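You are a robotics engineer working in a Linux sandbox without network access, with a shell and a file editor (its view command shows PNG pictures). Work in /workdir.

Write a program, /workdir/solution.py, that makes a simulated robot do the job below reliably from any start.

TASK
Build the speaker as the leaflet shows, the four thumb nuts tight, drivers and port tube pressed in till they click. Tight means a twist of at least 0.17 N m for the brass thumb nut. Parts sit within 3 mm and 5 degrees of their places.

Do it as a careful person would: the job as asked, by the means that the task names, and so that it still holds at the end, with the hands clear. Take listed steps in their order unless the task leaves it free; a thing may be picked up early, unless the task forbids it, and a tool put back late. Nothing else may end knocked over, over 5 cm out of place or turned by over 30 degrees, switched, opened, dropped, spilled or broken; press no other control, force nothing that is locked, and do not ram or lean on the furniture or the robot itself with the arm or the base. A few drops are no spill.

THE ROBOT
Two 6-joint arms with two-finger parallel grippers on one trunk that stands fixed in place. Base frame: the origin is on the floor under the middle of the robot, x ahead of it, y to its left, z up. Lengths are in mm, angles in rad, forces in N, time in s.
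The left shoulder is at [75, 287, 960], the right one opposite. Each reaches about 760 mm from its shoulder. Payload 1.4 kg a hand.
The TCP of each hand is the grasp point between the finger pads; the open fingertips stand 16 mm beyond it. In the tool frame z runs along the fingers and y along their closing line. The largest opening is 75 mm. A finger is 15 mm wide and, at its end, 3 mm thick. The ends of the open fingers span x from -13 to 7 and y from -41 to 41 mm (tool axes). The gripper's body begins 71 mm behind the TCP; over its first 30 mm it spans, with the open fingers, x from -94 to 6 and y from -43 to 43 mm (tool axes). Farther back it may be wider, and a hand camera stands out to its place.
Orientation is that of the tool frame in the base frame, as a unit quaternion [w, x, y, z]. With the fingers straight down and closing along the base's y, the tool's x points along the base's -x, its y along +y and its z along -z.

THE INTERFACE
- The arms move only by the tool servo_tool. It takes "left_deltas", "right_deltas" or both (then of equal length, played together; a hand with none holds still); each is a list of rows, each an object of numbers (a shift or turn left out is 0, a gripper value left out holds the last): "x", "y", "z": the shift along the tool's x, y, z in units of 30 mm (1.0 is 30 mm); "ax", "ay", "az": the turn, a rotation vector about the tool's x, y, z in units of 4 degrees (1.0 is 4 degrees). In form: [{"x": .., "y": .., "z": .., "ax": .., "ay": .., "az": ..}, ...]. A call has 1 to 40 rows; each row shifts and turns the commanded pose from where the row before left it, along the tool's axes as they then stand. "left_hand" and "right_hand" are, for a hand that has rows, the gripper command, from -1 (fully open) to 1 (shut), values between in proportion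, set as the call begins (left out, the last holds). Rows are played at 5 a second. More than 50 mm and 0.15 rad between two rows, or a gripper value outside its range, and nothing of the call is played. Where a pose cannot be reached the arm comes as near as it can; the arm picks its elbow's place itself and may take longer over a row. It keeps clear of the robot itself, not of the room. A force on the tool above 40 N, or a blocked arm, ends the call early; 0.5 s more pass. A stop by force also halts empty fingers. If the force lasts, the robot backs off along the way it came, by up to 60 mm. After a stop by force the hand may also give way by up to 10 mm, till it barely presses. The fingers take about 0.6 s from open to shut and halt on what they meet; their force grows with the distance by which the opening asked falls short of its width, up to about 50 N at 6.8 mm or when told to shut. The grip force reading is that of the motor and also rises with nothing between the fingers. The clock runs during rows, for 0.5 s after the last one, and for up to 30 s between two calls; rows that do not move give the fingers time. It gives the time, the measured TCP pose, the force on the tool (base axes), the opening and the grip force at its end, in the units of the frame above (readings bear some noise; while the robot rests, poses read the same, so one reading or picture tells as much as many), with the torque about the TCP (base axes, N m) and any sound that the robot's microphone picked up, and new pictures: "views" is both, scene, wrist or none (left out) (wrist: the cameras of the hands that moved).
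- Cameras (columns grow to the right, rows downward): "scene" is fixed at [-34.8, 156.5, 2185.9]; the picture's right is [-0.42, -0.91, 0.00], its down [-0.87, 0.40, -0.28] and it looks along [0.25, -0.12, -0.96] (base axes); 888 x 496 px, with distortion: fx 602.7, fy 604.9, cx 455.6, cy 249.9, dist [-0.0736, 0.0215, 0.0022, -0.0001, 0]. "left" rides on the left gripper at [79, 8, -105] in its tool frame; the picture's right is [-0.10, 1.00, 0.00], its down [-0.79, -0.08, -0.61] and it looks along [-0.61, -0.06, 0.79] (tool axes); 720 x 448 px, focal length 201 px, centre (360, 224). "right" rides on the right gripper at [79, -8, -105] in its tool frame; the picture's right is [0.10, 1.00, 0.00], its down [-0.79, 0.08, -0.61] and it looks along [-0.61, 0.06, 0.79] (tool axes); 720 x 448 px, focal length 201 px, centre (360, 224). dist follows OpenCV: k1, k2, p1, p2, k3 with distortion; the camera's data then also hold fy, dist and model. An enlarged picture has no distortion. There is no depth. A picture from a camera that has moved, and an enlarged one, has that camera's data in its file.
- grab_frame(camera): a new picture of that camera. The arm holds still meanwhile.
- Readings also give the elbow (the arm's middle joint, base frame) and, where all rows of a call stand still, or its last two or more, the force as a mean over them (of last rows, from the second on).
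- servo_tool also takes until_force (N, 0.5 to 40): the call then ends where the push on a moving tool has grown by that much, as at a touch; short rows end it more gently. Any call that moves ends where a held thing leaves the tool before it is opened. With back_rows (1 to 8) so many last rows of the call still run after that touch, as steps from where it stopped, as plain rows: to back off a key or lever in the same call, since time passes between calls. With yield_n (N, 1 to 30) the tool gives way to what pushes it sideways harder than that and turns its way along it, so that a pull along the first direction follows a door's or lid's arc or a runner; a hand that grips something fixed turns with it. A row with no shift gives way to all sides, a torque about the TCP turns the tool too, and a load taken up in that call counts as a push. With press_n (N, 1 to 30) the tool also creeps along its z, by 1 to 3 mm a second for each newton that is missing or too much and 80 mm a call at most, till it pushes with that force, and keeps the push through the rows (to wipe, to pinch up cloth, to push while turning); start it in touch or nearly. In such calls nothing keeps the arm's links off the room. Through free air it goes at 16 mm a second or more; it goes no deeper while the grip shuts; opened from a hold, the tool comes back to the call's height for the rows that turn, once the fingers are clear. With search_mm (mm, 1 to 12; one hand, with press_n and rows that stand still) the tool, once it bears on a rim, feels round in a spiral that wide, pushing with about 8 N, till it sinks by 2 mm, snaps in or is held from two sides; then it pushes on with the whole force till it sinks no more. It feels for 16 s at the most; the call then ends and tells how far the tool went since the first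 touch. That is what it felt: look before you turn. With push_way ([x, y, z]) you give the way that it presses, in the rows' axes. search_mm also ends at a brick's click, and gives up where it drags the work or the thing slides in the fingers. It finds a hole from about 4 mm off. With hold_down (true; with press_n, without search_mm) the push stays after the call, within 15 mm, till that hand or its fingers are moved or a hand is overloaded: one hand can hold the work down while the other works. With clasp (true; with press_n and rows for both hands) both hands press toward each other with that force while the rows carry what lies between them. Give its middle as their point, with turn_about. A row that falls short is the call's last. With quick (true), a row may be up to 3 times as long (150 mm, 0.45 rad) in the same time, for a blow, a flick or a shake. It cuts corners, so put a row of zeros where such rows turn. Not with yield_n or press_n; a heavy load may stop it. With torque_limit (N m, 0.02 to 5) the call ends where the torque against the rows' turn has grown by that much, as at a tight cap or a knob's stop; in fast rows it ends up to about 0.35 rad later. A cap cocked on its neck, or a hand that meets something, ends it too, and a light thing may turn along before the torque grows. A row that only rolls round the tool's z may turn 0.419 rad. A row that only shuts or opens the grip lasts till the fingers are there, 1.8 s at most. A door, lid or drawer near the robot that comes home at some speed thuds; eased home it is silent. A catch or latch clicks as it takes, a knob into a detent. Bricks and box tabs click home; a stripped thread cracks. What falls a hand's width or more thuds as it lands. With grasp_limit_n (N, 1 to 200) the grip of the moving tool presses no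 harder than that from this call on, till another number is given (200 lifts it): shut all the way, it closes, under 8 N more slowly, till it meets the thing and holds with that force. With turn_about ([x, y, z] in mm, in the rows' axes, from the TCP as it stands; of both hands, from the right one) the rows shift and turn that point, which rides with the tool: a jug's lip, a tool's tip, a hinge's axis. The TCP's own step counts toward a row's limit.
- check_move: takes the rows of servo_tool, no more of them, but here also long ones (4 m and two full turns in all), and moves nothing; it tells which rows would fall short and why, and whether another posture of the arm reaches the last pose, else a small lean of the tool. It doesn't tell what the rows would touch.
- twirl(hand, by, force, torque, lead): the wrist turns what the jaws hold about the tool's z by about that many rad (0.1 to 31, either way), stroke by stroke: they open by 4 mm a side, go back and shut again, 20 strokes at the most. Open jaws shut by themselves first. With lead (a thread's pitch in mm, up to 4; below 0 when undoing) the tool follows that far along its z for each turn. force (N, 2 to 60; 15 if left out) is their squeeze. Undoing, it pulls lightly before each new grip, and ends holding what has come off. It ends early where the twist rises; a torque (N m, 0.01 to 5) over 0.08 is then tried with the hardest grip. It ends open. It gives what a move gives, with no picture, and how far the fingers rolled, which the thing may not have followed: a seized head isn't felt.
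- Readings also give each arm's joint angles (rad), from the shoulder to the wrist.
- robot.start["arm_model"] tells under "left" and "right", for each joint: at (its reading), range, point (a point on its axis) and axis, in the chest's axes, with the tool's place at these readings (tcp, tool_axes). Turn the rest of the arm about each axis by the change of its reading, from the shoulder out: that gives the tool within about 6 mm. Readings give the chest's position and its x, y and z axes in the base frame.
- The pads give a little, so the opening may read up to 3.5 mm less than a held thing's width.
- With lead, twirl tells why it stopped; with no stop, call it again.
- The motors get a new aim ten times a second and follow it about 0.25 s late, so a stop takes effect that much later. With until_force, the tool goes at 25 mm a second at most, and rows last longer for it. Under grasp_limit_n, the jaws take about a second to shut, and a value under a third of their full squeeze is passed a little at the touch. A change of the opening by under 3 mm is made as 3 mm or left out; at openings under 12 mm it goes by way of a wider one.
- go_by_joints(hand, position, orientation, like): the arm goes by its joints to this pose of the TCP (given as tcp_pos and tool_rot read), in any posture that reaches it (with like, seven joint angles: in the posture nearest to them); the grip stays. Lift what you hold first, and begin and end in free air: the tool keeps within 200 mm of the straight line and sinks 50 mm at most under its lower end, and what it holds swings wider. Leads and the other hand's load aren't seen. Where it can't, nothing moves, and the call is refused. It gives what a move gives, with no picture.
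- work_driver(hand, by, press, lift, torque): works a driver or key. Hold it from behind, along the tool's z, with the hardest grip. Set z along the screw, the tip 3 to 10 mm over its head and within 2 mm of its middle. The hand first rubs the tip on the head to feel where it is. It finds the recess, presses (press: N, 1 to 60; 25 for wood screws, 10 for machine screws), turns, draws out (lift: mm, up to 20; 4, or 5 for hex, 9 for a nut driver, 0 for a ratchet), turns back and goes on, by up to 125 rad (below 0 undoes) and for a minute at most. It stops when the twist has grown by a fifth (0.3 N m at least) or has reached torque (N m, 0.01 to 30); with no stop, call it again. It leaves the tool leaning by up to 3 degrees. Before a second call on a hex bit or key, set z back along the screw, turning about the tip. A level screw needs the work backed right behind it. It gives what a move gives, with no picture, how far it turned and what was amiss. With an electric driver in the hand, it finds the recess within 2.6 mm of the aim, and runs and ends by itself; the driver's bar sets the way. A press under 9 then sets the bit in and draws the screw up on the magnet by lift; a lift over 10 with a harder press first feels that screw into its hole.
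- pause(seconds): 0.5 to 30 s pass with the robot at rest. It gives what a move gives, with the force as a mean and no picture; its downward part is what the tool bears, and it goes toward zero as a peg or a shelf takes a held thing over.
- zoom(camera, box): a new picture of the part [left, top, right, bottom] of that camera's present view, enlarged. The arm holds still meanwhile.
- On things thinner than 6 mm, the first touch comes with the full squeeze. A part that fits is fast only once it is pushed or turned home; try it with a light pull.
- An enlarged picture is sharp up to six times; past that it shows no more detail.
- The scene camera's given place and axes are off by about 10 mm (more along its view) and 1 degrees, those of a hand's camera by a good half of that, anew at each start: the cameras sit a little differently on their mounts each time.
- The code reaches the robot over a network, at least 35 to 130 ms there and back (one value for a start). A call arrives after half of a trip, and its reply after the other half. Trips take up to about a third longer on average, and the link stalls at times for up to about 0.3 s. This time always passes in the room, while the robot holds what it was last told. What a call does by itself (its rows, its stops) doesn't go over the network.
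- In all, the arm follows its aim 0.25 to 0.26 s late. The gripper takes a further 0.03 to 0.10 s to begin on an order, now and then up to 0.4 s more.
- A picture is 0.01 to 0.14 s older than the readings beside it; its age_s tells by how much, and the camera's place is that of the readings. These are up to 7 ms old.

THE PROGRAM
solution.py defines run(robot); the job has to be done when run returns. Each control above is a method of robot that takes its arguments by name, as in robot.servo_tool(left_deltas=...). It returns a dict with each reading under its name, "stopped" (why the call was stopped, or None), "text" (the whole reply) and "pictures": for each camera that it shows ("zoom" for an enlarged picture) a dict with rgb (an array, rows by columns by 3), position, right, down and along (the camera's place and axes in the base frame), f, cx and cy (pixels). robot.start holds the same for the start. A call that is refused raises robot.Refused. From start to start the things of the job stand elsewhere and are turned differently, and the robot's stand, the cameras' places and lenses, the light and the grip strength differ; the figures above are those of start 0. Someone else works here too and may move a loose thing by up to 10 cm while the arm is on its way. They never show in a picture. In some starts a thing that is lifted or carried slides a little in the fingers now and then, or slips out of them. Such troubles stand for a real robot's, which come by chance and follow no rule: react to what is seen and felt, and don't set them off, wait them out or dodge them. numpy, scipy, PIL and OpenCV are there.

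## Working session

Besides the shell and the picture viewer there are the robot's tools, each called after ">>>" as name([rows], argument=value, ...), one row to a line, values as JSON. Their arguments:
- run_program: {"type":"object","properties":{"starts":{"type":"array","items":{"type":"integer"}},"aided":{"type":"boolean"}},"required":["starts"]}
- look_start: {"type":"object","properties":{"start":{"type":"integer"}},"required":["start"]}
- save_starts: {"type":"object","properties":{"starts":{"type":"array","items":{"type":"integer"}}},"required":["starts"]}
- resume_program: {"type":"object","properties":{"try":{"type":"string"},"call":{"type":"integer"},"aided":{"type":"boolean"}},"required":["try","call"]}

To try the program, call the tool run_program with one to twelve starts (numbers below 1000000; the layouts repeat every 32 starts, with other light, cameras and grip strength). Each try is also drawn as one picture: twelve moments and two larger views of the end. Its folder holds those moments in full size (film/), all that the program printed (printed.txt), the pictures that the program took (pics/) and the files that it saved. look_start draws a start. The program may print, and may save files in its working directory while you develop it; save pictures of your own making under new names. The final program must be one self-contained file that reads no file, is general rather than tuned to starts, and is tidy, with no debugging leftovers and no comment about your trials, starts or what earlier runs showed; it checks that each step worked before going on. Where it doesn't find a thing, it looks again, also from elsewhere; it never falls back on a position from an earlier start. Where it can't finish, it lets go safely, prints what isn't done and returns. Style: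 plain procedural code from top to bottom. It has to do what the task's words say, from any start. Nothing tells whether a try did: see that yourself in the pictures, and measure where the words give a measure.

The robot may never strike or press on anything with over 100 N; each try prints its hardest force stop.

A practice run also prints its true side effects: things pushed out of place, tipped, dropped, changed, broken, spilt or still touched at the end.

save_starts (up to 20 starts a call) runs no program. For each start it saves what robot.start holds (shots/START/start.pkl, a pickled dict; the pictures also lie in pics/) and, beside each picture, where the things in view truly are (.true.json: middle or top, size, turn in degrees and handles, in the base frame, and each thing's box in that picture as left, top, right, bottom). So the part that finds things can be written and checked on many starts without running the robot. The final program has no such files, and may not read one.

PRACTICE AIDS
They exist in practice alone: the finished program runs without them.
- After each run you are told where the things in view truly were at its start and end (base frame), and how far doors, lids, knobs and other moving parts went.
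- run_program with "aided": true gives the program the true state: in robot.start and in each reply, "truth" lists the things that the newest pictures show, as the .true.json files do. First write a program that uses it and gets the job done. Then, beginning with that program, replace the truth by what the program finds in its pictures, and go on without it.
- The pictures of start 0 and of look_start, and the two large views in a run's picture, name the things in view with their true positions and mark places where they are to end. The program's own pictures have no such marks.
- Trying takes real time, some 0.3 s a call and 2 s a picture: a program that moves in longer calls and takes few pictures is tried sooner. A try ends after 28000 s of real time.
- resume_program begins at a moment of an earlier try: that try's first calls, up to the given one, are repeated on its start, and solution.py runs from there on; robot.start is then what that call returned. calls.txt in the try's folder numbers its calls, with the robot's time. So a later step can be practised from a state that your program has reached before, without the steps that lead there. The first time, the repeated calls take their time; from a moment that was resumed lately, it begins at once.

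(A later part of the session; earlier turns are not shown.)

View /workdir/dev/a.png

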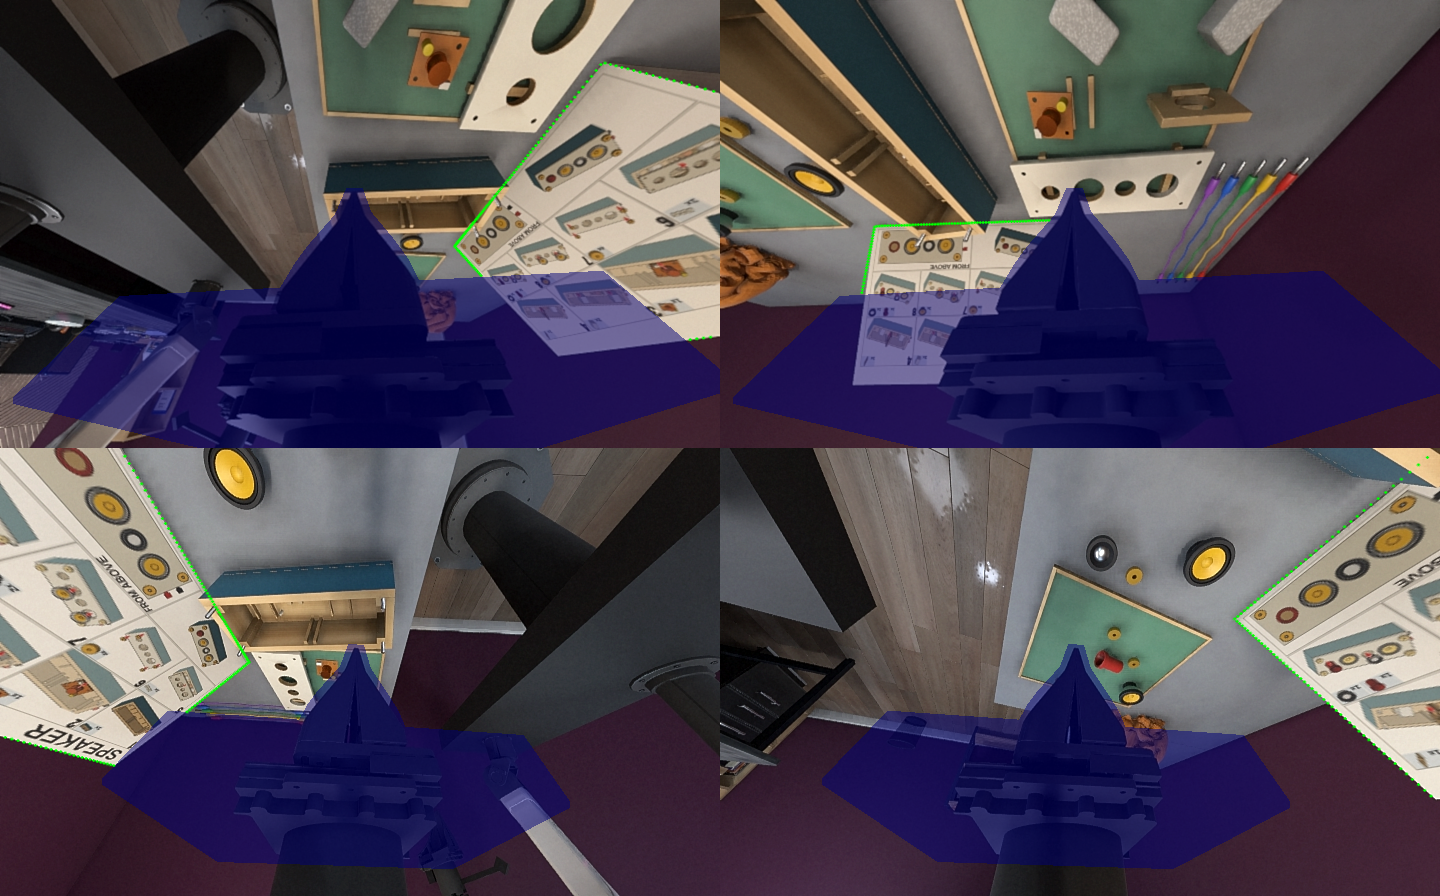

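```bash
cd /workdir && ls . src dev runs && wc -l src/* && cat dev/build.sh dev/harness.py dev/ed.py dev/rp.py
```

```text
.:
__pycache__
dev
pics
runs
shots
solution.py
src
start0

dev:
a.png
b.png
base.py
build.sh
cab21.pkl
cal1.py
cal2.py
cal3.py
cal_010_start17.pkl
cal_010_start4.pkl
cmdtrack.py
core.py
e1.py
e2.py
e3.py
e4.py
e5.py
ed.py
fitcab.py
harness.py
lib.py
meas1.py
mk.sh
mont.py
rp.py
runs.py
sheet.py
sheet0.png
sheet16.png
sheet24.png
sheet8.png
t.py
tools.py
truth.py
x1.py

runs:
002_start1
004_start7
005_start7
006_start7
007_start15
008_start15
009_start21
010_start17
010_start4
011_start4
012_start0
012_start21
012_start24

src:
a_geometry.py
b_kinematics.py
c_shapes.py
d_kinds.py
e_moving.py
f_seeing.py
g_survey.py
   95 src/a_geometry.py
   84 src/b_kinematics.py
  103 src/c_shapes.py
  152 src/d_kinds.py
  115 src/e_moving.py
  146 src/f_seeing.py
  186 src/g_survey.py
  881 total
#!/bin/bash
# build.sh [x.py] : with an argument, a dev build (harness + experiment); without, the final program
cd /workdir; cat src/[a-z]_*.py > dev/lib.py
if [ -n "$1" ]; then cat dev/lib.py dev/harness.py "$@" > solution.py; else cp dev/lib.py solution.py; fi
python3 -m py_compile solution.py


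# ======== dev harness (not in the final program)
import pickle, sys, time, traceback
np.set_printoptions(precision=2, suppress=True, linewidth=200)
LOG=[]; NOTE=open('note.txt','w') if 'NO_FILES' not in globals() else sys.stdout
def note(*a): print('%.0f #%d'%(cell.readings['time_s'],len(LOG)-1),*a,file=NOTE,flush=True)
_call=call
def call(name, **kw):
    r=_call(name,**kw)
    LOG.append(dict(name=name,kw=kw,r={k:v for k,v in r.items() if k!='pictures'},state={k:v for k,v in cell.readings.items() if k not in('pictures','truth','arm_model')},
        pics={c:{k:v for k,v in p.items() if k!='rgb'} for c,p in (r.get('pictures') or {}).items()},flaws={h:f.copy() for h,f in cell.flaws.items()},tag=getattr(cell,'tag',None)))
    if r.get('stopped'): note('STOP',name,r['stopped'])
    return r
def dev_start(robot):
    r=robot.start
    LOG.append(dict(name='start',kw=None,r={k:v for k,v in r.items() if k!='pictures'},state={k:v for k,v in r.items() if k!='pictures'},pics={c:{k:v for k,v in p.items() if k!='rgb'} for c,p in (r.get('pictures') or {}).items()}))
def dev_save(): pickle.dump(LOG,open('log.pkl','wb'))
def sub(f,a,b,new):
    f='/workdir/src/'+f; s=open(f).read(); i=s.index(a); j=s.index(b,i) if b else len(s); open(f,'w').write(s[:i]+new+s[j:])
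def rep(f,a,b):
    f='/workdir/src/'+f; s=open(f).read(); assert a in s,(f,a); open(f,'w').write(s.replace(a,b))
import pickle,glob,cv2,numpy as np
import lib
from lib import *
np.set_printoptions(precision=2, suppress=True, linewidth=220)
def log(run):
    run=sorted(glob.glob(f'/workdir/runs/{run}*'))[-1]
    L=pickle.load(open(run+'/log.pkl','rb'))
    files=sorted(f for f in glob.glob(run+'/pics/*.png') if not f.split('/')[-1].startswith('000'))
    E=[(i,e) for i,e in enumerate(L) if i and e['pics']]
    files=files[-len(E):] if E else []
    for (i,e),f in zip(E,files): e['file']=f; e['i']=i
    return L,[e for i,e in E]
def picture(e):
    p=dict(list(e['pics'].values())[0]); p['rgb']=cv2.imread(e['file'])[:,:,::-1].copy(); return p
def cam(p): return frame(p['position'],np.c_[p['right'],p['down'],p['along']])
def mounts(L):
    cell.readings=dict(L[0]['state']); return {h:inv(read_tool(h))@cam(L[0]['pics'][h]) for h in HANDS}
def draw(view,things,im=None,col=(0,255,0),rad=12):
    if im is None: im=np.ascontiguousarray((np.exp(view.log)-12).clip(0,255).astype('uint8')[:,:,::-1]); im[view.free==0]=im[view.free==0]//2+[60,0,0]
    for t in things:
        for name,ed in visible_edges(view,t.kind,t.pose,[]):
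            for q in to_pixels(view,apply(t.pose,ed[:,:3])): cv2.circle(im,(int((q[0]-.5)*16),int((q[1]-.5)*16)),rad,col,-1,cv2.LINE_AA,4)
    return im
def sheet(ims,cols=2,scale=1,name='a.png'):
    ims=[cv2.resize(i,None,fx=scale,fy=scale,interpolation=cv2.INTER_AREA) for i in ims]
    while len(ims)%cols: ims.append(ims[0]*0)
    cv2.imwrite(name,np.vstack([np.hstack(ims[i:i+cols]) for i in range(0,len(ims),cols)]))
def show(p): return '(%.1f %.1f %.1f y%.1f t%.1f)'%(*p[:3,3],heading(p),np.degrees(np.arccos(np.clip(p[2,2],-1,1))))
def old_survey(run):
    L,E=log(run); cell.mounts=mounts(L); cell.flaws={h:FLAWS_USUAL.copy() for h in HANDS}; cell.things=[]; cell.held=None; cell.boards=[]; cell.fingertips={}
    views=[]
    for h,k in (('left',0),('right',9)):
        cell.fingertips[h],_=find_fingertips(make_view(h,picture(E[k]),75))
        cell.flaws[h][15:18]=FINGERTIPS-apply(cell.mounts[h],cell.fingertips[h])
        views+=[make_view(h,picture(E[k+j]),0) for j in (2,7,4,5,6,3)]
    return views
```

```bash
cd /workdir && cat src/a_geometry.py src/b_kinematics.py src/c_shapes.py src/d_kinds.py
```

```text
"""Builds the speaker kit. Lengths are in mm; a pose is a 4 x 4 matrix in the base frame."""
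from types import SimpleNamespace

import cv2
import numpy as np
from scipy import ndimage
from scipy.optimize import least_squares
from scipy.spatial import ConvexHull
from scipy.spatial.transform import Rotation

HANDS = ('left', 'right')
TABLE = 740.0
UP = np.array([0.0, 0.0, 1.0])

cell = SimpleNamespace()


class Trouble(Exception):
    """A step did not work."""


# ---------------------------------------------------------------- geometry

def unit(v):
    v = np.asarray(v, float)
    return v / np.maximum(np.linalg.norm(v, axis=-1, keepdims=True), 1e-9)


def shift(x=0.0, y=0.0, z=0.0):
    at = np.stack(np.broadcast_arrays(x, y, z), -1)
    pose = np.tile(np.eye(4), at.shape[:-1] + (1, 1))
    pose[..., :3, 3] = at
    return pose


def spin(axis, degrees):
    angle = np.radians(degrees)
    i, j = {'x': (1, 2), 'y': (2, 0), 'z': (0, 1)}[axis]
    pose = np.tile(np.eye(4), np.shape(angle) + (1, 1))
    pose[..., i, i] = pose[..., j, j] = np.cos(angle)
    pose[..., j, i], pose[..., i, j] = np.sin(angle), -np.sin(angle)
    return pose


def frame(at, axes):
    pose = shift(*at)
    pose[:3, :3] = Rotation.from_matrix(axes).as_matrix()
    return pose


def inv(pose):
    return np.linalg.inv(pose)


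def apply(pose, points):
    points = np.asarray(points, float)
    if points.ndim == 1:
        return pose[..., :3, :3] @ points + pose[..., :3, 3]
    return points @ np.swapaxes(pose[..., :3, :3], -1, -2) + pose[..., None, :3, 3]


def nudge(pose, twist):
    """The pose, shifted by twist[:3] and turned about its own origin by the rotation vector twist[3:] (rad)."""
    moved = shift(*(pose[:3, 3] + twist[:3]))
    moved[:3, :3] = Rotation.from_rotvec(twist[3:]).as_matrix() @ pose[:3, :3]
    return moved


def twist_between(a, b):
    turn = b[..., :3, :3] @ np.swapaxes(a[..., :3, :3], -1, -2)
    return np.concatenate([b[..., :3, 3] - a[..., :3, 3], Rotation.from_matrix(turn).as_rotvec()], -1)


def gap(a, b):
    """Distance (mm) and angle (degrees) between two poses."""
    twist = twist_between(a, b)
    return np.linalg.norm(twist[..., :3], axis=-1), np.degrees(np.linalg.norm(twist[..., 3:], axis=-1))


def heading(pose):
    return np.degrees(np.arctan2(pose[..., 1, 0], pose[..., 0, 0]))


def level(pose, z):
    return shift(*pose[:2, 3], z) @ spin('z', heading(pose))


def product(*families):
    """Every product of one pose from each family."""
    poses = np.eye(4)[None]
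    for family in families:
        poses = (poses[:, None] @ np.reshape(family, (-1, 4, 4))).reshape(-1, 4, 4)
    return poses


# ---------------------------------------------------------------- the arms

FEET = {'left': shift(60, 300, 960), 'right': shift(60, -300, 960)}
UPPER_ARM, FOREARM, CRANK, WRIST = 264.0, 252.3, 13.75, 74.0
WRIST_TO_TCP = np.array([44.3, 0.0, 166.3])
JOINT_LOW = np.array([-140.0, -88.0, 42.0, -88.0, -88.0, -118.0])
JOINT_HIGH = np.array([140.0, 118.0, 175.0, 88.0, 88.0, 118.0])

# What the readings do not know: 6 joint offsets (degrees), the sag of 4 joints (degrees per metre of lever),
# the foot's shift and lean, and the camera's shift and turn on its mount.
FLAWS_USUAL = np.r_[np.zeros(6), 2.5, -3.0, 12.5, 13.0, np.zeros(11)]
FLAWS_SPREAD = np.r_[np.full(6, 2.5), 2.0, 2.0, 2.5, 2.5, 4.0, 4.0, 4.0, 0.5, 0.5, 4.0, 4.0, 8.0, 0.5, 0.5, 0.5]


def links(joints):
    """Frames at the shoulder, elbow, wrist bend, wrist swing and TCP, from the arm's foot."""
    q = np.moveaxis(joints, -1, 0)
    shoulder = spin('z', -q[0]) @ shift(20) @ spin('y', q[1])
    elbow = shoulder @ shift(z=UPPER_ARM) @ spin('y', q[2] - CRANK)
    bend = elbow @ shift(z=FOREARM) @ spin('y', q[3] + CRANK)
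    swing = bend @ shift(z=WRIST) @ spin('x', -q[4])
    return shoulder, elbow, bend, swing, swing @ spin('z', -q[5]) @ shift(*WRIST_TO_TCP)


def solve_joints(tool):
    """Joint angles (degrees) for tool poses given from the arm's foot; an arm that is too short comes out straight."""
    wrist = apply(tool, -WRIST_TO_TCP)
    azimuth = np.degrees(np.arctan2(wrist[..., 1], wrist[..., 0]))
    axes = spin('z', -azimuth) @ tool
    pitch = np.arctan2(axes[..., 0, 2], axes[..., 2, 2]) % (2 * np.pi)
    out = np.hypot(wrist[..., 0], wrist[..., 1]) - 20 - WRIST * np.sin(pitch)
    up = wrist[..., 2] - WRIST * np.cos(pitch)
    fold = np.arccos(np.clip((out ** 2 + up ** 2 - UPPER_ARM ** 2 - FOREARM ** 2) / (2 * UPPER_ARM * FOREARM), -1, 1))
    lean = np.arctan2(out, up) - np.arctan2(FOREARM * np.sin(fold), UPPER_ARM + FOREARM * np.cos(fold))
    swing, roll = np.arcsin(np.clip(axes[..., 1, 2], -1, 1)), -np.arctan2(axes[..., 1, 0], axes[..., 1, 1])
    joints = np.degrees(np.stack([np.radians(-azimuth), lean, fold, pitch - lean - fold, swing, roll], -1))
    return joints + (0, 0, CRANK, -CRANK, 0, 0)


def joint_errors(flaws, joints):
    *hinges, tool = links(joints)
    weight_at = apply(tool, np.array([-44.0, 0.0, -110.0]))
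    axes = [hinge[..., :3, 1] for hinge in hinges[:3]] + [-hinges[3][..., :3, 0]]
    errors = np.zeros(np.shape(joints)) + flaws[:6]
    for j, (hinge, axis) in enumerate(zip(hinges, axes)):
        errors[..., j + 1] += flaws[6 + j] * np.cross(axis, hinge[..., :3, 3] - weight_at)[..., 2] / 1000
    return errors


def true_foot(hand, flaws):
    return nudge(FEET[hand], np.r_[flaws[10:13], np.radians(flaws[13:15]), 0])


def true_tool(hand, flaws, read):
    joints = solve_joints(inv(FEET[hand]) @ read)
    return true_foot(hand, flaws) @ links(joints + joint_errors(flaws, joints))[-1]


def true_mount(hand, flaws):
    return nudge(cell.mounts[hand], np.r_[flaws[15:18], np.radians(flaws[18:])])


def true_camera(hand, flaws, told):
    return true_tool(hand, flaws, told @ inv(cell.mounts[hand])) @ true_mount(hand, flaws)


def joints_for(hand, tool):
    """The joint readings at which the tool truly stands at these poses."""
    flaws = cell.flaws[hand]
    joints = solve_joints(inv(true_foot(hand, flaws)) @ tool)
    return joints - joint_errors(flaws, joints - flaws[:6])


def tool_for(hand, joints):
    flaws = cell.flaws[hand]
    return true_foot(hand, flaws) @ links(joints + joint_errors(flaws, joints))[-1]


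def leeway(hand, tool):
    """Degrees between the joints and their nearest stop at these poses."""
    joints = joints_for(hand, tool)
    return np.minimum(joints - JOINT_LOW, JOINT_HIGH - joints).min(-1)


# ---------------------------------------------------------------- shapes
# A solid is convex and is given by its corners. An edge point is a place and a direction.

def block(x0, x1, y0, y1, z0, z1):
    return np.array([(x, y, z) for x in (x0, x1) for y in (y0, y1) for z in (z0, z1)], float)


def ring(radius, z, x=0.0, y=0.0, count=48):
    a = np.arange(count) * 2 * np.pi / count
    return np.c_[x + radius * np.cos(a), y + radius * np.sin(a), np.full(count, z), -np.sin(a), np.cos(a), 0 * a]


def drum(radius, z0, z1, x=0.0, y=0.0):
    return np.vstack([ring(radius, z, x, y)[:, :3] for z in (z0, z1)])


def loop(corners, step=3.0):
    """Evenly spaced edge points round a closed polygon."""
    corners = np.vstack([corners, corners[:1]]).astype(float)
    sides = np.diff(corners, axis=0)
    ends = np.r_[0, np.cumsum(np.linalg.norm(sides, axis=1))]
    along = np.arange(step / 2, ends[-1], step)
    side = np.searchsorted(ends, along) - 1
    return np.c_[corners[side] + (along - ends[side])[:, None] * unit(sides[side]), unit(sides[side])]


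def rectangle(x, y, z, step=3.0):
    return loop([(-x, -y, z), (x, -y, z), (x, y, z), (-x, y, z)], step)


def flip(edges):
    return edges * (1, 1, 1, -1, -1, -1)


def planes_of(solids):
    """The faces of each solid, as rows of an outward normal and an offset."""
    faces = [np.unique(ConvexHull(solid).equations.round(4), axis=0) for solid in solids]
    return np.array([np.resize(planes, (max(map(len, faces)), 4)) for planes in faces], 'float32')


def crossings(points, eye, planes, inset):
    """Where the lines from the points (0) to the eye (1) enter and leave each solid."""
    outside = np.einsum('nk,spk->nsp', np.float32(points), planes[..., :3], optimize=True) + planes[..., 3] + np.float32(inset)
    rate = planes[..., :3] @ np.float32(eye) + planes[..., 3] + np.float32(inset) - outside
    at = -outside / np.where(rate == 0, np.float32(1e-6), rate)
    return np.where(rate < 0, at, -np.inf).max(-1), np.where(rate >= 0, at, np.inf).min(-1)


def outline(solid, eye, step=2.0):
    """The edge points at which a solid stands out against its background."""
    along = unit(solid.mean(0) - eye)
    right = unit(np.cross(along, (0.31, 0.53, 0.79)))
    flat = (solid - eye) @ np.c_[right, np.cross(right, along)] / np.maximum((solid - eye) @ along, 5)[:, None]
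    return loop(solid[cv2.convexHull(np.float32(flat * 1000), returnPoints=False)[:, 0]], step)


def joint_outline(kind, eye, step=2.0):
    """The outline of a thing's first two solids, taken together."""
    parts = [outline(solid, eye, step) for solid in kind.solids[:2]]
    return np.vstack([edges[np.greater(*crossings(edges[:, :3], eye, kind.planes[other, None], 0.1))[:, 0]]
                      for edges, other in zip(parts, (1, 0))])


def skin(solids, step):
    """Points on the solids' surfaces."""
    points = []
    for solid in solids:
        for a, b, c in solid[ConvexHull(solid).simplices]:
            n = int(max(np.linalg.norm(v) for v in (b - a, c - a, c - b)) * 1.5 / step) + 1
            u, v = np.triu_indices(n + 1)
            points.append(a + np.outer(u, b - a) / n + np.outer(n - v, c - a) / n)
    points = np.vstack([solid for solid in solids if len(solid) < 30] + points)
    return points[np.unique(np.round(points / step), axis=0, return_index=True)[1]]


# Sections of a finger: height along the tool's z, back edge, thickness.
FINGER = [(16, -6, 3.2), (-11, -28, 7.6), (-34, -53, 17.5), (-44, -94, 21), (-62, -94, 25)]
HAND_BODY = [block(-96, 8, -48, 48, -105, -59), block(66, 98, -17, 17, -135, -101), block(-20, 70, -8, 8, -135, -115)]
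WRIST_BODY = [block(-76, -12, -32, 32, -200, -105)]


def fingers(opening):
    sections = [block(back, 6, opening / 2, opening / 2 + thick, z, z)[::2] for z, back, thick in FINGER]
    return [np.vstack(pair) * (1, side, 1) for side in (1, -1) for pair in zip(sections, sections[1:])]


FINGER_POINTS = skin(fingers(0)[:4], 5.0)
BODY_POINTS = np.vstack([skin(HAND_BODY, 9.0), skin(WRIST_BODY, 18.0)])


def hand_points(opening):
    finger = FINGER_POINTS + (0, opening / 2, 0)
    return np.vstack([finger, finger * (1, -1, 1), BODY_POINTS])


def fingertip_edges(opening):
    """The outline of both fingertips as the hand's own camera sees it."""
    corners = np.array([(6, 11.5, -20), (6, 7.6, -11), (6, 3.2, 15.2), (6, 2.5, 16), (6, 0.4, 15.6), (-6, 0, 15.5), (-17, 0, 2), (-26, 0, -12)])
    edges = loop(corners + (0, opening / 2, 0), 0.7)
    edges = edges[:np.argmin(np.linalg.norm(edges[:, :3] - corners[-1] - (0, opening / 2, 0), axis=1))]
    return np.vstack([edges, flip(edges * (1, -1, 1, 1, -1, 1))])


# ---------------------------------------------------------------- the things of the job

def define(name, solids, edges, **more):
    """edges(eye, up) gives the edge points to look for, by shade, in the thing's own frame."""
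    points = skin(solids, 7.0)
    centre = (points.min(0) + points.max(0)) / 2
    size = np.linalg.norm(points - centre, axis=1).max()
    return SimpleNamespace(name=name, solids=solids, planes=planes_of(solids), edges=edges, points=points, middle=centre, size=size, **more)


def middle(thing):
    return apply(thing.pose, thing.kind.middle)


def turns(count):
    return spin('z', np.arange(count) * 360 / count)


def resting(solids, *ways):
    """Poses on a plane at height 0. A way of resting is a tilt about y, and the number of headings to try."""
    corners = np.vstack(solids)
    poses = []
    for tilt, headings in ways:
        tipped = apply(spin('y', tilt), corners)
        centre = (tipped.min(0) + tipped.max(0)) / 2
        poses.append(product(turns(headings), shift(-centre[0], -centre[1], -tipped[:, 2].min()), spin('y', tilt)))
    return np.vstack(poses)


def mirrored(solid, *signs):
    return [solid * (x, y, 1) for x, y in signs]


ENDS, SIDES, CORNERS = [(1, 1), (-1, 1)], [(1, 1), (1, -1)], [(1, 1), (-1, -1), (1, -1), (-1, 1)]
EITHER_WAY = spin('z', [0, -5, 5, 180, 175, 185])
BOARD_TOP, RIM = TABLE + 8, TABLE + 82

# A parts board has its origin on its green surface.
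BOARD_RIM = mirrored(block(-160, 160, 134, 140, -8, 4), *SIDES) + mirrored(block(154, 160, -140, 140, -8, 4), *ENDS)


def board_edges(eye, up):
    inner = np.vstack([rectangle(154, 134, z, 5.0) for z in (0, 4)])
    faces_eye = np.cross(inner[:, 3:], eye - inner[:, :3])[:, 2] > 0
    return [('green', inner[faces_eye == (inner[:, 2] == 0)]), ('wood', outline(block(-160, 160, -140, 140, -8, 4), eye, 5.0))]


BOARD = define('parts board', BOARD_RIM + [block(-160, 160, -140, 140, -8, 0)], board_edges)

# The cabinet has its origin in the middle of its rim; x runs from the terminals to the port.
STUDS = [(124 * x, 39 * y) for x, y in CORNERS]
RIBS = [block(x - 1.25, x + 1.25, -29, 29, -70, -64) for x in (-113.25, -76.75, 31.75, 68.25)]
RED_TERMINAL = block(-156, -140, 5, 19, -58, -44)
CABINET_SOLIDS = (mirrored(block(-140, 140, 43, 55, -82, 0), *SIDES) + mirrored(block(128, 140, -55, 55, -82, 0), *ENDS)
                  + mirrored(block(114, 128, 30, 43, -70, 0), *CORNERS) + mirrored(block(5.3, 11.3, 37, 43, -70, -4), *CORNERS)
                  + [block(x - 3, x + 3, y - 3, y + 3, 0, 27) for x, y in STUDS] + mirrored(RED_TERMINAL, *SIDES)
                  + [block(-140, 140, -55, 55, -82, -70)] + RIBS)


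def cabinet_edges(eye, up):
    half = [(114, -43), (114, -30), (128, -30), (128, 30), (114, 30), (114, 43)]
    inner = loop([(x * side, y * side, 0) for side in (1, -1) for x, y in half], 4.0)
    floor = inner[(np.cross(inner[:, 3:], eye - inner[:, :3])[:, 2] > 8) & (np.abs(inner[:, 0]) > 14)] - (0, 0, 70, 0, 0, 0)
    deep = [floor]
    for rib in RIBS:
        side = np.sign(eye[0] - rib[0, 0])
        if abs(eye[0] - rib[0, 0]) > 35:
            x = rib[:, 0].mean() + 1.25 * side
            face = loop([(x, -28 * side, -64), (x, 28 * side, -64), (x, 28 * side, -70), (x, -28 * side, -70)])
            deep.append(face[face[:, 5] == 0])
    return [('wood', rectangle(140, 55, 0, 4.0)), ('wood', flip(inner)), ('light', np.vstack(deep)), ('red', outline(RED_TERMINAL, eye, 3.0))]


CABINET = define('cabinet', CABINET_SOLIDS, cabinet_edges, colour='wood', rests=product(EITHER_WAY, shift(z=82)))

# The crossover has its origin on top of its plate.
CROSSOVER_SOLIDS = [drum(12, 0, 26), block(-27, 27, -26, 26, -2, 0), drum(5, 0, 16, -18, 17), block(12, 24, -22, -14, 0, 8)]


def crossover_edges(eye, up):
    holes = np.vstack([flip(ring(2.8, 0, 19 * side, 18 * side, 8)) for side in (1, -1)])
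    return [('orange', joint_outline(CROSSOVER, eye)), ('orange', holes), ('light', ring(5, 16, -18, 17, 20)), ('white', outline(CROSSOVER_SOLIDS[3], eye))]


CROSSOVER = define('crossover', CROSSOVER_SOLIDS, crossover_edges, colour='orange', rests=product(turns(24), shift(z=6)))

PAD_SOLID = np.vstack([block(-x, x, -y, y, -z, z) for x, y, z in np.array([15, 27, 20]) - 2 + 2 * np.eye(3)])


def pad_edges(eye, up):
    axis = np.argmax(np.abs(up))
    top = PAD_SOLID[PAD_SOLID[:, axis] * np.sign(up[axis]) > PAD_SOLID[:, axis].max() - 1]
    return [('grey', outline(PAD_SOLID, eye)), ('light', outline(top, eye, 3.0))]


PAD = define('damping pad', [PAD_SOLID], pad_edges, colour='grey', rests=resting([PAD_SOLID], (0, 24))[:12])

BRACE_SOLID = block(-42, 42, -4.5, 4.5, -34, 34)


def brace_edges(eye, up):
    side = np.sign(eye[1])
    window = ring(20, 4.5) @ np.kron(np.eye(2), spin('x', -90 * side)[:3, :3]).T
    return [('wood', outline(BRACE_SOLID, eye)), ('light', rectangle(42, 4.5, 34, 2.0)), ('wood', flip(window))]


BRACE = define('window brace', [BRACE_SOLID], brace_edges, colour='wood', rests=resting([BRACE_SOLID], (0, 24))[:12])

# The baffle has its origin on its white top face.
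WOOFER_HOLES, TWEETER_HOLE, PORT_HOLE = (-82.0, 31.0), -26.0, 92.0
BAFFLE_SOLID = block(-140, 140, -55, 55, -12, 0)
BAFFLE_HOLES = np.vstack([ring(24.5, 0, x) for x in WOOFER_HOLES] + [ring(16.5, 0, TWEETER_HOLE, 0, 36), ring(15.5, 0, PORT_HOLE, 0, 36)]
                         + [ring(3.5, 0, x, y, 12) for x, y in STUDS])


def baffle_edges(eye, up):
    return [('white', outline(BAFFLE_SOLID, eye, 4.0)), ('white', flip(BAFFLE_HOLES))]


BAFFLE = define('baffle', [BAFFLE_SOLID], baffle_edges, colour='white', rests=product(EITHER_WAY, shift(z=26)))

# The round parts have their origin in the middle of their top face.
NUT_SOLIDS = [drum(11.9, -10, 0), drum(7, -15, -10)]
WOOFER_SOLIDS = [drum(29, -8, 0), np.vstack([drum(24, -14, -8), drum(16, -30, -29)]), drum(16.5, -41, -30)]
TWEETER_SOLIDS = [drum(21, -8, 0), drum(16, -27, -8)]
TUBE_SOLIDS = [drum(19, -8, 0), drum(15, -54, -8)]


def nut_edges(eye, up):
    return [('yellow', joint_outline(NUT, eye, 1.5)), ('light', np.vstack([flip(ring(3, 0, count=16)), ring(3, -15, count=16)]))]


def woofer_edges(eye, up):
    return [('dark', outline(WOOFER_SOLIDS[0], eye)), ('dark', outline(WOOFER_SOLIDS[2], eye)), ('yellow', ring(19.3, -0.4))]


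def tweeter_edges(eye, up):
    return [('dark', outline(TWEETER_SOLIDS[0], eye, 1.5))]


def tube_edges(eye, up):
    return [('red', joint_outline(TUBE, eye)), ('light', np.vstack([flip(ring(13.3, 0, count=24)), ring(13.3, -54, count=24)]))]


NUT = define('thumb nut', NUT_SOLIDS, nut_edges, colour='yellow',
             rests=resting(NUT_SOLIDS, (0, 1), (32, 8), (90, 12), (180, 1)))
WOOFER = define('woofer', WOOFER_SOLIDS, woofer_edges, colour='yellow', rests=resting(WOOFER_SOLIDS, (0, 1)))
TWEETER = define('tweeter', TWEETER_SOLIDS, tweeter_edges, colour='dark', rests=resting(TWEETER_SOLIDS, (0, 1)))
TUBE = define('port tube', TUBE_SOLIDS, tube_edges, colour='red', rests=resting(TUBE_SOLIDS, (85, 24), (0, 1)))
SLAB = define('slab', [block(60, 165, -430, 430, TABLE, 900)], None)
```

```bash
cd /workdir && cat src/e_moving.py src/f_seeing.py
```

```text
# ---------------------------------------------------------------- moving

MAP_CORNER, MAP_SIZE = np.array([60, -760]), np.array([860, 1520])
PARKED = {'left': np.array([-45.0, -25, 110, 72, 0, 0]), 'right': np.array([55.0, -25, 110, 72, 0, 0])}


def call(name, **arguments):
    reply = getattr(cell.robot, name)(**arguments)
    if reply.get('time_s') is not None:
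        cell.readings.update(reply)
    return reply


def read_tool(hand):
    axes = Rotation.from_quat(np.roll(cell.readings[hand + '_tool_rot'], -1)).as_matrix()
    return frame(cell.readings[hand + '_tcp_pos'], axes)


def tool(hand):
    return true_tool(hand, cell.flaws[hand], read_tool(hand))


def width(hand):
    return cell.readings[hand + '_width']


def stance(x, y, z, yaw=0.0, tilt=0.0):
    """The tool pointing down, its fingertips tilted away from its camera's side."""
    return shift(x, y, z) @ spin('z', yaw) @ spin('y', 180 - np.asarray(tilt))


def height_map(things, margin):
    """The height of whatever lies within the margin of each square millimetre."""
    solids = [apply(thing.pose, solid) for thing in things for solid in thing.kind.solids]
    heights = np.full(MAP_SIZE, TABLE, 'float32')
    for solid in sorted(solids, key=lambda corners: corners[:, 2].max()):
        outline = cv2.convexHull(np.round(solid[:, :2] - MAP_CORNER)[:, ::-1].astype('int32'))
        cv2.fillConvexPoly(heights, outline, float(solid[:, 2].max()))
    return cv2.dilate(heights, cv2.getStructuringElement(cv2.MORPH_ELLIPSE, (2 * margin + 1,) * 2))


def headroom(heights, poses, points):
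    """How far points that ride on these poses could be lowered before they touch."""
    room = []
    for some in np.array_split(np.float32(poses), 1 + len(poses) // 300):
        placed = np.float32(points) @ some[:, :3, :3].transpose(0, 2, 1) + some[:, None, :3, 3]
        x, y = (np.clip(placed[..., k] - (MAP_CORNER[k] - 0.5), 0, MAP_SIZE[k] - 1).astype('int32') for k in (0, 1))
        room.append((placed[..., 2] - heights[x, y]).min(1))
    return np.concatenate(room)


def standing(*left_out):
    return [thing for thing in cell.things if thing is not cell.held and not any(thing is other for other in left_out)]


def rows_along(hand, way, pace):
    joints = np.clip(joints_for(hand, np.asarray(way)), JOINT_LOW - (0, 0, 8, 0, 0, 0), JOINT_HIGH)
    reads = [read_tool(hand), *(FEET[hand] @ links(joints)[-1])]
    rows = []
    for a, b in zip(reads, reads[1:]):
        distance, angle = gap(a, b)
        count = int(max(distance / pace, angle / min(pace / 3, 7.5))) + 1
        step = twist_between(a, b) / count
        for k in range(count):
            back = nudge(a, step * k)[:3, :3].T
            values = np.r_[back @ step[:3] / 30, np.degrees(back @ step[3:]) / 4]
            rows.append(dict(zip(('x', 'y', 'z', 'ax', 'ay', 'az'), values.tolist())))
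    return rows


def servo(hand, rows, opening=None, **options):
    if opening is not None:
        options[hand + '_hand'] = float(np.clip(1 - opening / 37.5, -1, 1))
    for first in range(0, len(rows), 40):
        reply = call('servo_tool', **{hand + '_deltas': rows[first:first + 40]}, **options)
        if reply['stopped']:
            break
    return reply


def still(count):
    return [{'x': 0.0}] * count


def move(hand, goal, pace=30.0, within=None, **options):
    """Go straight to a pose; with a tolerance, make up for what the soft joints lag behind."""
    reply = servo(hand, rows_along(hand, [goal], pace) + still(1), **options)
    for _ in range(4):
        distance, angle = gap(tool(hand), goal)
        if within is None or reply['stopped'] or (distance < within and angle < within):
            break
        reply = servo(hand, rows_along(hand, [goal], pace) + still(1), **options)
    return reply


def travel(hand, goal, within=None, opening=None):
    """Go to a pose by way of the joints, over everything that stands in between."""
    if cell.active not in (hand, None):
        travel(cell.active, tool_for(cell.active, PARKED[cell.active]))
    cell.active = hand
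    start, end = joints_for(hand, tool(hand)), joints_for(hand, goal)
    way = tool_for(hand, np.linspace(start, end, int(np.abs(end - start).max() / 4.5) + 3))
    points = hand_points(max(width(hand), opening or 0))
    if cell.held:
        points = np.vstack([points, apply(cell.in_hand, cell.held.kind.points)])
    room = headroom(height_map(standing(), 14), way, points) - 18
    if room.min() < 0:
        way[:, 2, 3] = np.maximum(way[:, 2, 3], (way[:, 2, 3] - room)[room < 0].max())
    rows = rows_along(hand, [*way, goal], 30.0 if cell.held else 45.0)
    reply = servo(hand, rows + still(1), opening)
    if within and not reply['stopped']:
        reply = move(hand, goal, within=within)
    return reply


# ---------------------------------------------------------------- pictures and edge fitting
# A shade mixes the logarithms of red, green and blue. Going along an edge, its shade is higher on the left.

SHADES = {'wood': (1.5, 0, -1.0), 'light': (0.33, 0.34, 0.33), 'dark': (-0.33, -0.34, -0.33), 'green': (-1.0, 1.5, -0.5),
          'white': (0, 0.3, 0.7), 'orange': (1.2, -0.7, -0.5), 'yellow': (0.3, 0.4, -0.7), 'red': (0.9, -0.9, 0), 'grey': (0.1, -1.0, 1.0)}
PICTURE = np.array([720, 448])


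def to_pixels(view, points):
    local = apply(inv(view.pose), points)
    return local[..., :2] / np.maximum(local[..., 2:], 1.0) * view.f + view.centre


def on_plane(view, pixels, z):
    rays = np.c_[(pixels - view.centre) / view.f, np.ones(len(pixels))] @ view.pose[:3, :3].T
    return view.pose[:3, 3] + rays * (z - view.pose[2, 3]) / np.minimum(rays[:, 2:], -0.02)


def camera_of(picture):
    return frame(picture['position'], np.c_[picture['right'], picture['down'], picture['along']])


def make_view(hand, picture, opening):
    view = SimpleNamespace(hand=hand, opening=opening, told=camera_of(picture), f=picture['f'], shades={},
                           centre=np.array([picture['cx'], picture['cy']]), log=np.log(picture['rgb'].astype('float32') + 12))
    locate_view(view)
    return view


def locate_view(view):
    """Give a view its true pose, and mask what the hand hides."""
    flaws = cell.flaws[view.hand]
    view.pose = true_mount(view.hand, flaws)
    hidden = np.zeros(PICTURE[::-1], 'uint8')
    for solid in fingers(view.opening) + [block(-96, 12, -75, 75, -85, -59)]:
        cv2.fillConvexPoly(hidden, cv2.convexHull(to_pixels(view, solid).astype('int32')), 1)
    view.free = 1 - cv2.dilate(hidden, np.ones((2 * int(2.5 + view.f / 250) + 1,) * 2))
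    view.pose = true_camera(view.hand, flaws, view.told)


def shade(view, name, blur=1):
    if (name, blur) not in view.shades:
        view.shades[name, blur] = cv2.GaussianBlur(view.log @ np.float32(SHADES[name]), (0, 0), blur)
    return view.shades[name, blur]


def lookup(image, pixels):
    x, y = (np.clip(pixels[..., k], 0, PICTURE[k] - 1).astype('int32') for k in (0, 1))
    return image[y, x]


def in_sight(view, pixels):
    return ((pixels > 3) & (pixels < PICTURE - 3)).all(-1) & (lookup(view.free, pixels) > 0)


def unhidden(points, eye, things):
    """Which of the points can be seen from the eye past these things."""
    seen = np.ones(len(points), bool)
    for thing in things:
        enter, leave = crossings(apply(inv(thing.pose), points), apply(inv(thing.pose), eye), thing.kind.planes, 0.5)
        seen &= (np.maximum(enter, 0) > np.minimum(leave, 1)).all(1)
    return seen


def visible_edges(view, kind, pose, screens):
    """A thing's edge points that this view should show, by shade, in the thing's frame."""
    eye = view.pose[:3, 3]
    groups = kind.edges(apply(inv(pose), eye), pose[2, :3])
    points = apply(pose, np.vstack([edges[:, :3] for _, edges in groups]))
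    seen = in_sight(view, to_pixels(view, points))
    ray = apply(pose, kind.middle) - eye
    near = [thing for thing in screens
            if np.linalg.norm(np.cross(unit(ray), middle(thing) - eye)) < kind.size + thing.kind.size]
    seen[seen] = unhidden(points[seen], eye, near + [SimpleNamespace(kind=kind, pose=pose)])
    ends = np.cumsum([len(edges) for _, edges in groups])
    return [(name, edges[keep]) for (name, edges), keep in zip(groups, np.split(seen, ends)) if keep.any()]


def edge_pixels(view, pose, edges):
    points = apply(pose, edges[:, :3])
    pixels = to_pixels(view, points)
    along = unit(to_pixels(view, points + 0.2 * edges[:, 3:] @ pose[:3, :3].T) - pixels)
    return points, pixels, np.c_[-along[:, 1], along[:, 0]]


def match_edges(view, pose, groups, reach):
    """Rows of: the edge point, the pixel at which its edge was found, the edge's normal, and its strength."""
    steps = np.arange(-reach - 1.5, reach + 1.6, 0.5)
    found = [np.zeros((0, 8))]
    for name, edges in groups:
        _, pixels, normals = edge_pixels(view, pose, edges)
        across = pixels[:, None] + steps[:, None] * normals[:, None]
        profile = ndimage.map_coordinates(shade(view, name), [across[..., 1] - 0.5, across[..., 0] - 0.5], order=1, mode='nearest')
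        drop = (profile[:, :-4] - profile[:, 4:]) * in_sight(view, across[:, 2:-2])
        appeal = np.minimum(drop, 0.15 + 0.2 * drop) * np.exp(-0.5 * (steps[2:-2] / reach) ** 2)
        best = np.argmax(appeal[:, 1:-1], 1) + 1
        before, peak, after = (drop[np.arange(len(best)), best + k] for k in (-1, 0, 1))
        offset = steps[best + 2] + 0.5 * np.clip(0.5 * (before - after) / np.minimum(before - 2 * peak + after, -1e-9), -1, 1)
        found.append(np.c_[edges[:, :3], pixels + offset[:, None] * normals, normals, np.clip(peak / 0.08, 0, 1)])
    return np.vstack(found)


def fit(views, kind, start, prior, spread, screens=(), reaches=(8, 5, 3, 2)):
    """Bring a thing's edges onto those in the pictures. The spread (mm, degrees) holds the pose near the prior."""
    pose, firm = start, np.diag(1 / np.r_[spread[:3], np.radians(spread[3:])] ** 2)
    grains = [max(1.0, 0.3 * view.f / np.linalg.norm(start[:3, 3] - view.pose[:3, 3])) for view in views]
    for turn, reach in enumerate(reaches):
        if turn in (0, len(reaches) - 2):
            groups = [visible_edges(view, kind, pose, screens) for view in views]
        matches = [match_edges(view, pose, group, reach * grain) for view, group, grain in zip(views, groups, grains)]
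        strength = np.concatenate([found[:, 7] for found in matches])
        for _ in range(4):
            misses, slopes = [], []
            for view, found, grain in zip(views, matches, grains):
                points, normals = apply(pose, found[:, :3]), found[:, 5:7]
                local = apply(inv(view.pose), points)
                pull = np.c_[normals, -(normals * local[:, :2]).sum(1) / local[:, 2]] * view.f / local[:, 2:] @ view.pose[:3, :3].T
                misses.append(((found[:, 3:5] - to_pixels(view, points)) * normals).sum(1) / grain)
                slopes.append(np.c_[pull, np.cross(points - pose[:3, 3], pull)] / grain)
            miss, slope = np.concatenate(misses), np.vstack(slopes)
            weight = strength / (1 + (miss / (0.3 * reach)) ** 2) ** 2 / 2
            info = slope.T * weight @ slope
            pose = nudge(pose, np.linalg.solve(info + firm, slope.T * weight @ miss + firm @ twist_between(pose, prior)))
    good = strength * np.exp(-(miss / 1.2) ** 4)
    return SimpleNamespace(pose=pose, info=info, count=good.sum(), share=good.sum() / (len(good) + 5))


def search(views, kind, guesses, span, screens=(), keep=3):
    """Shift each guess over the table's plane; return the poses whose edges agree best with the pictures."""
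    grid = np.mgrid[-1:1:21j, -1:1:21j, 0:1].reshape(3, -1).T * span
    ranked = []
    for pose in guesses:
        score, count = np.zeros(len(grid)), 8
        for view in views:
            blur = int(np.clip(round(span / 14 * view.f / np.linalg.norm(pose[:3, 3] - view.pose[:3, 3])), 1, 9))
            for name, edges in visible_edges(view, kind, pose, screens):
                points, _, normals = edge_pixels(view, pose, edges[::2 + len(edges) // 40])
                pixels = to_pixels(view, points + grid[:, None])
                inner, outer = pixels - blur * normals, pixels + blur * normals
                drop = lookup(shade(view, name, blur), inner) - lookup(shade(view, name, blur), outer)
                score += (np.clip(drop, -0.2, 0.2) * in_sight(view, inner) * in_sight(view, outer)).sum(1)
                count += len(points)
        ranked.append((score.max() / count, shift(*grid[score.argmax()]) @ pose))
    return [pose for _, pose in sorted(ranked, key=lambda entry: -entry[0])[:keep]]
```

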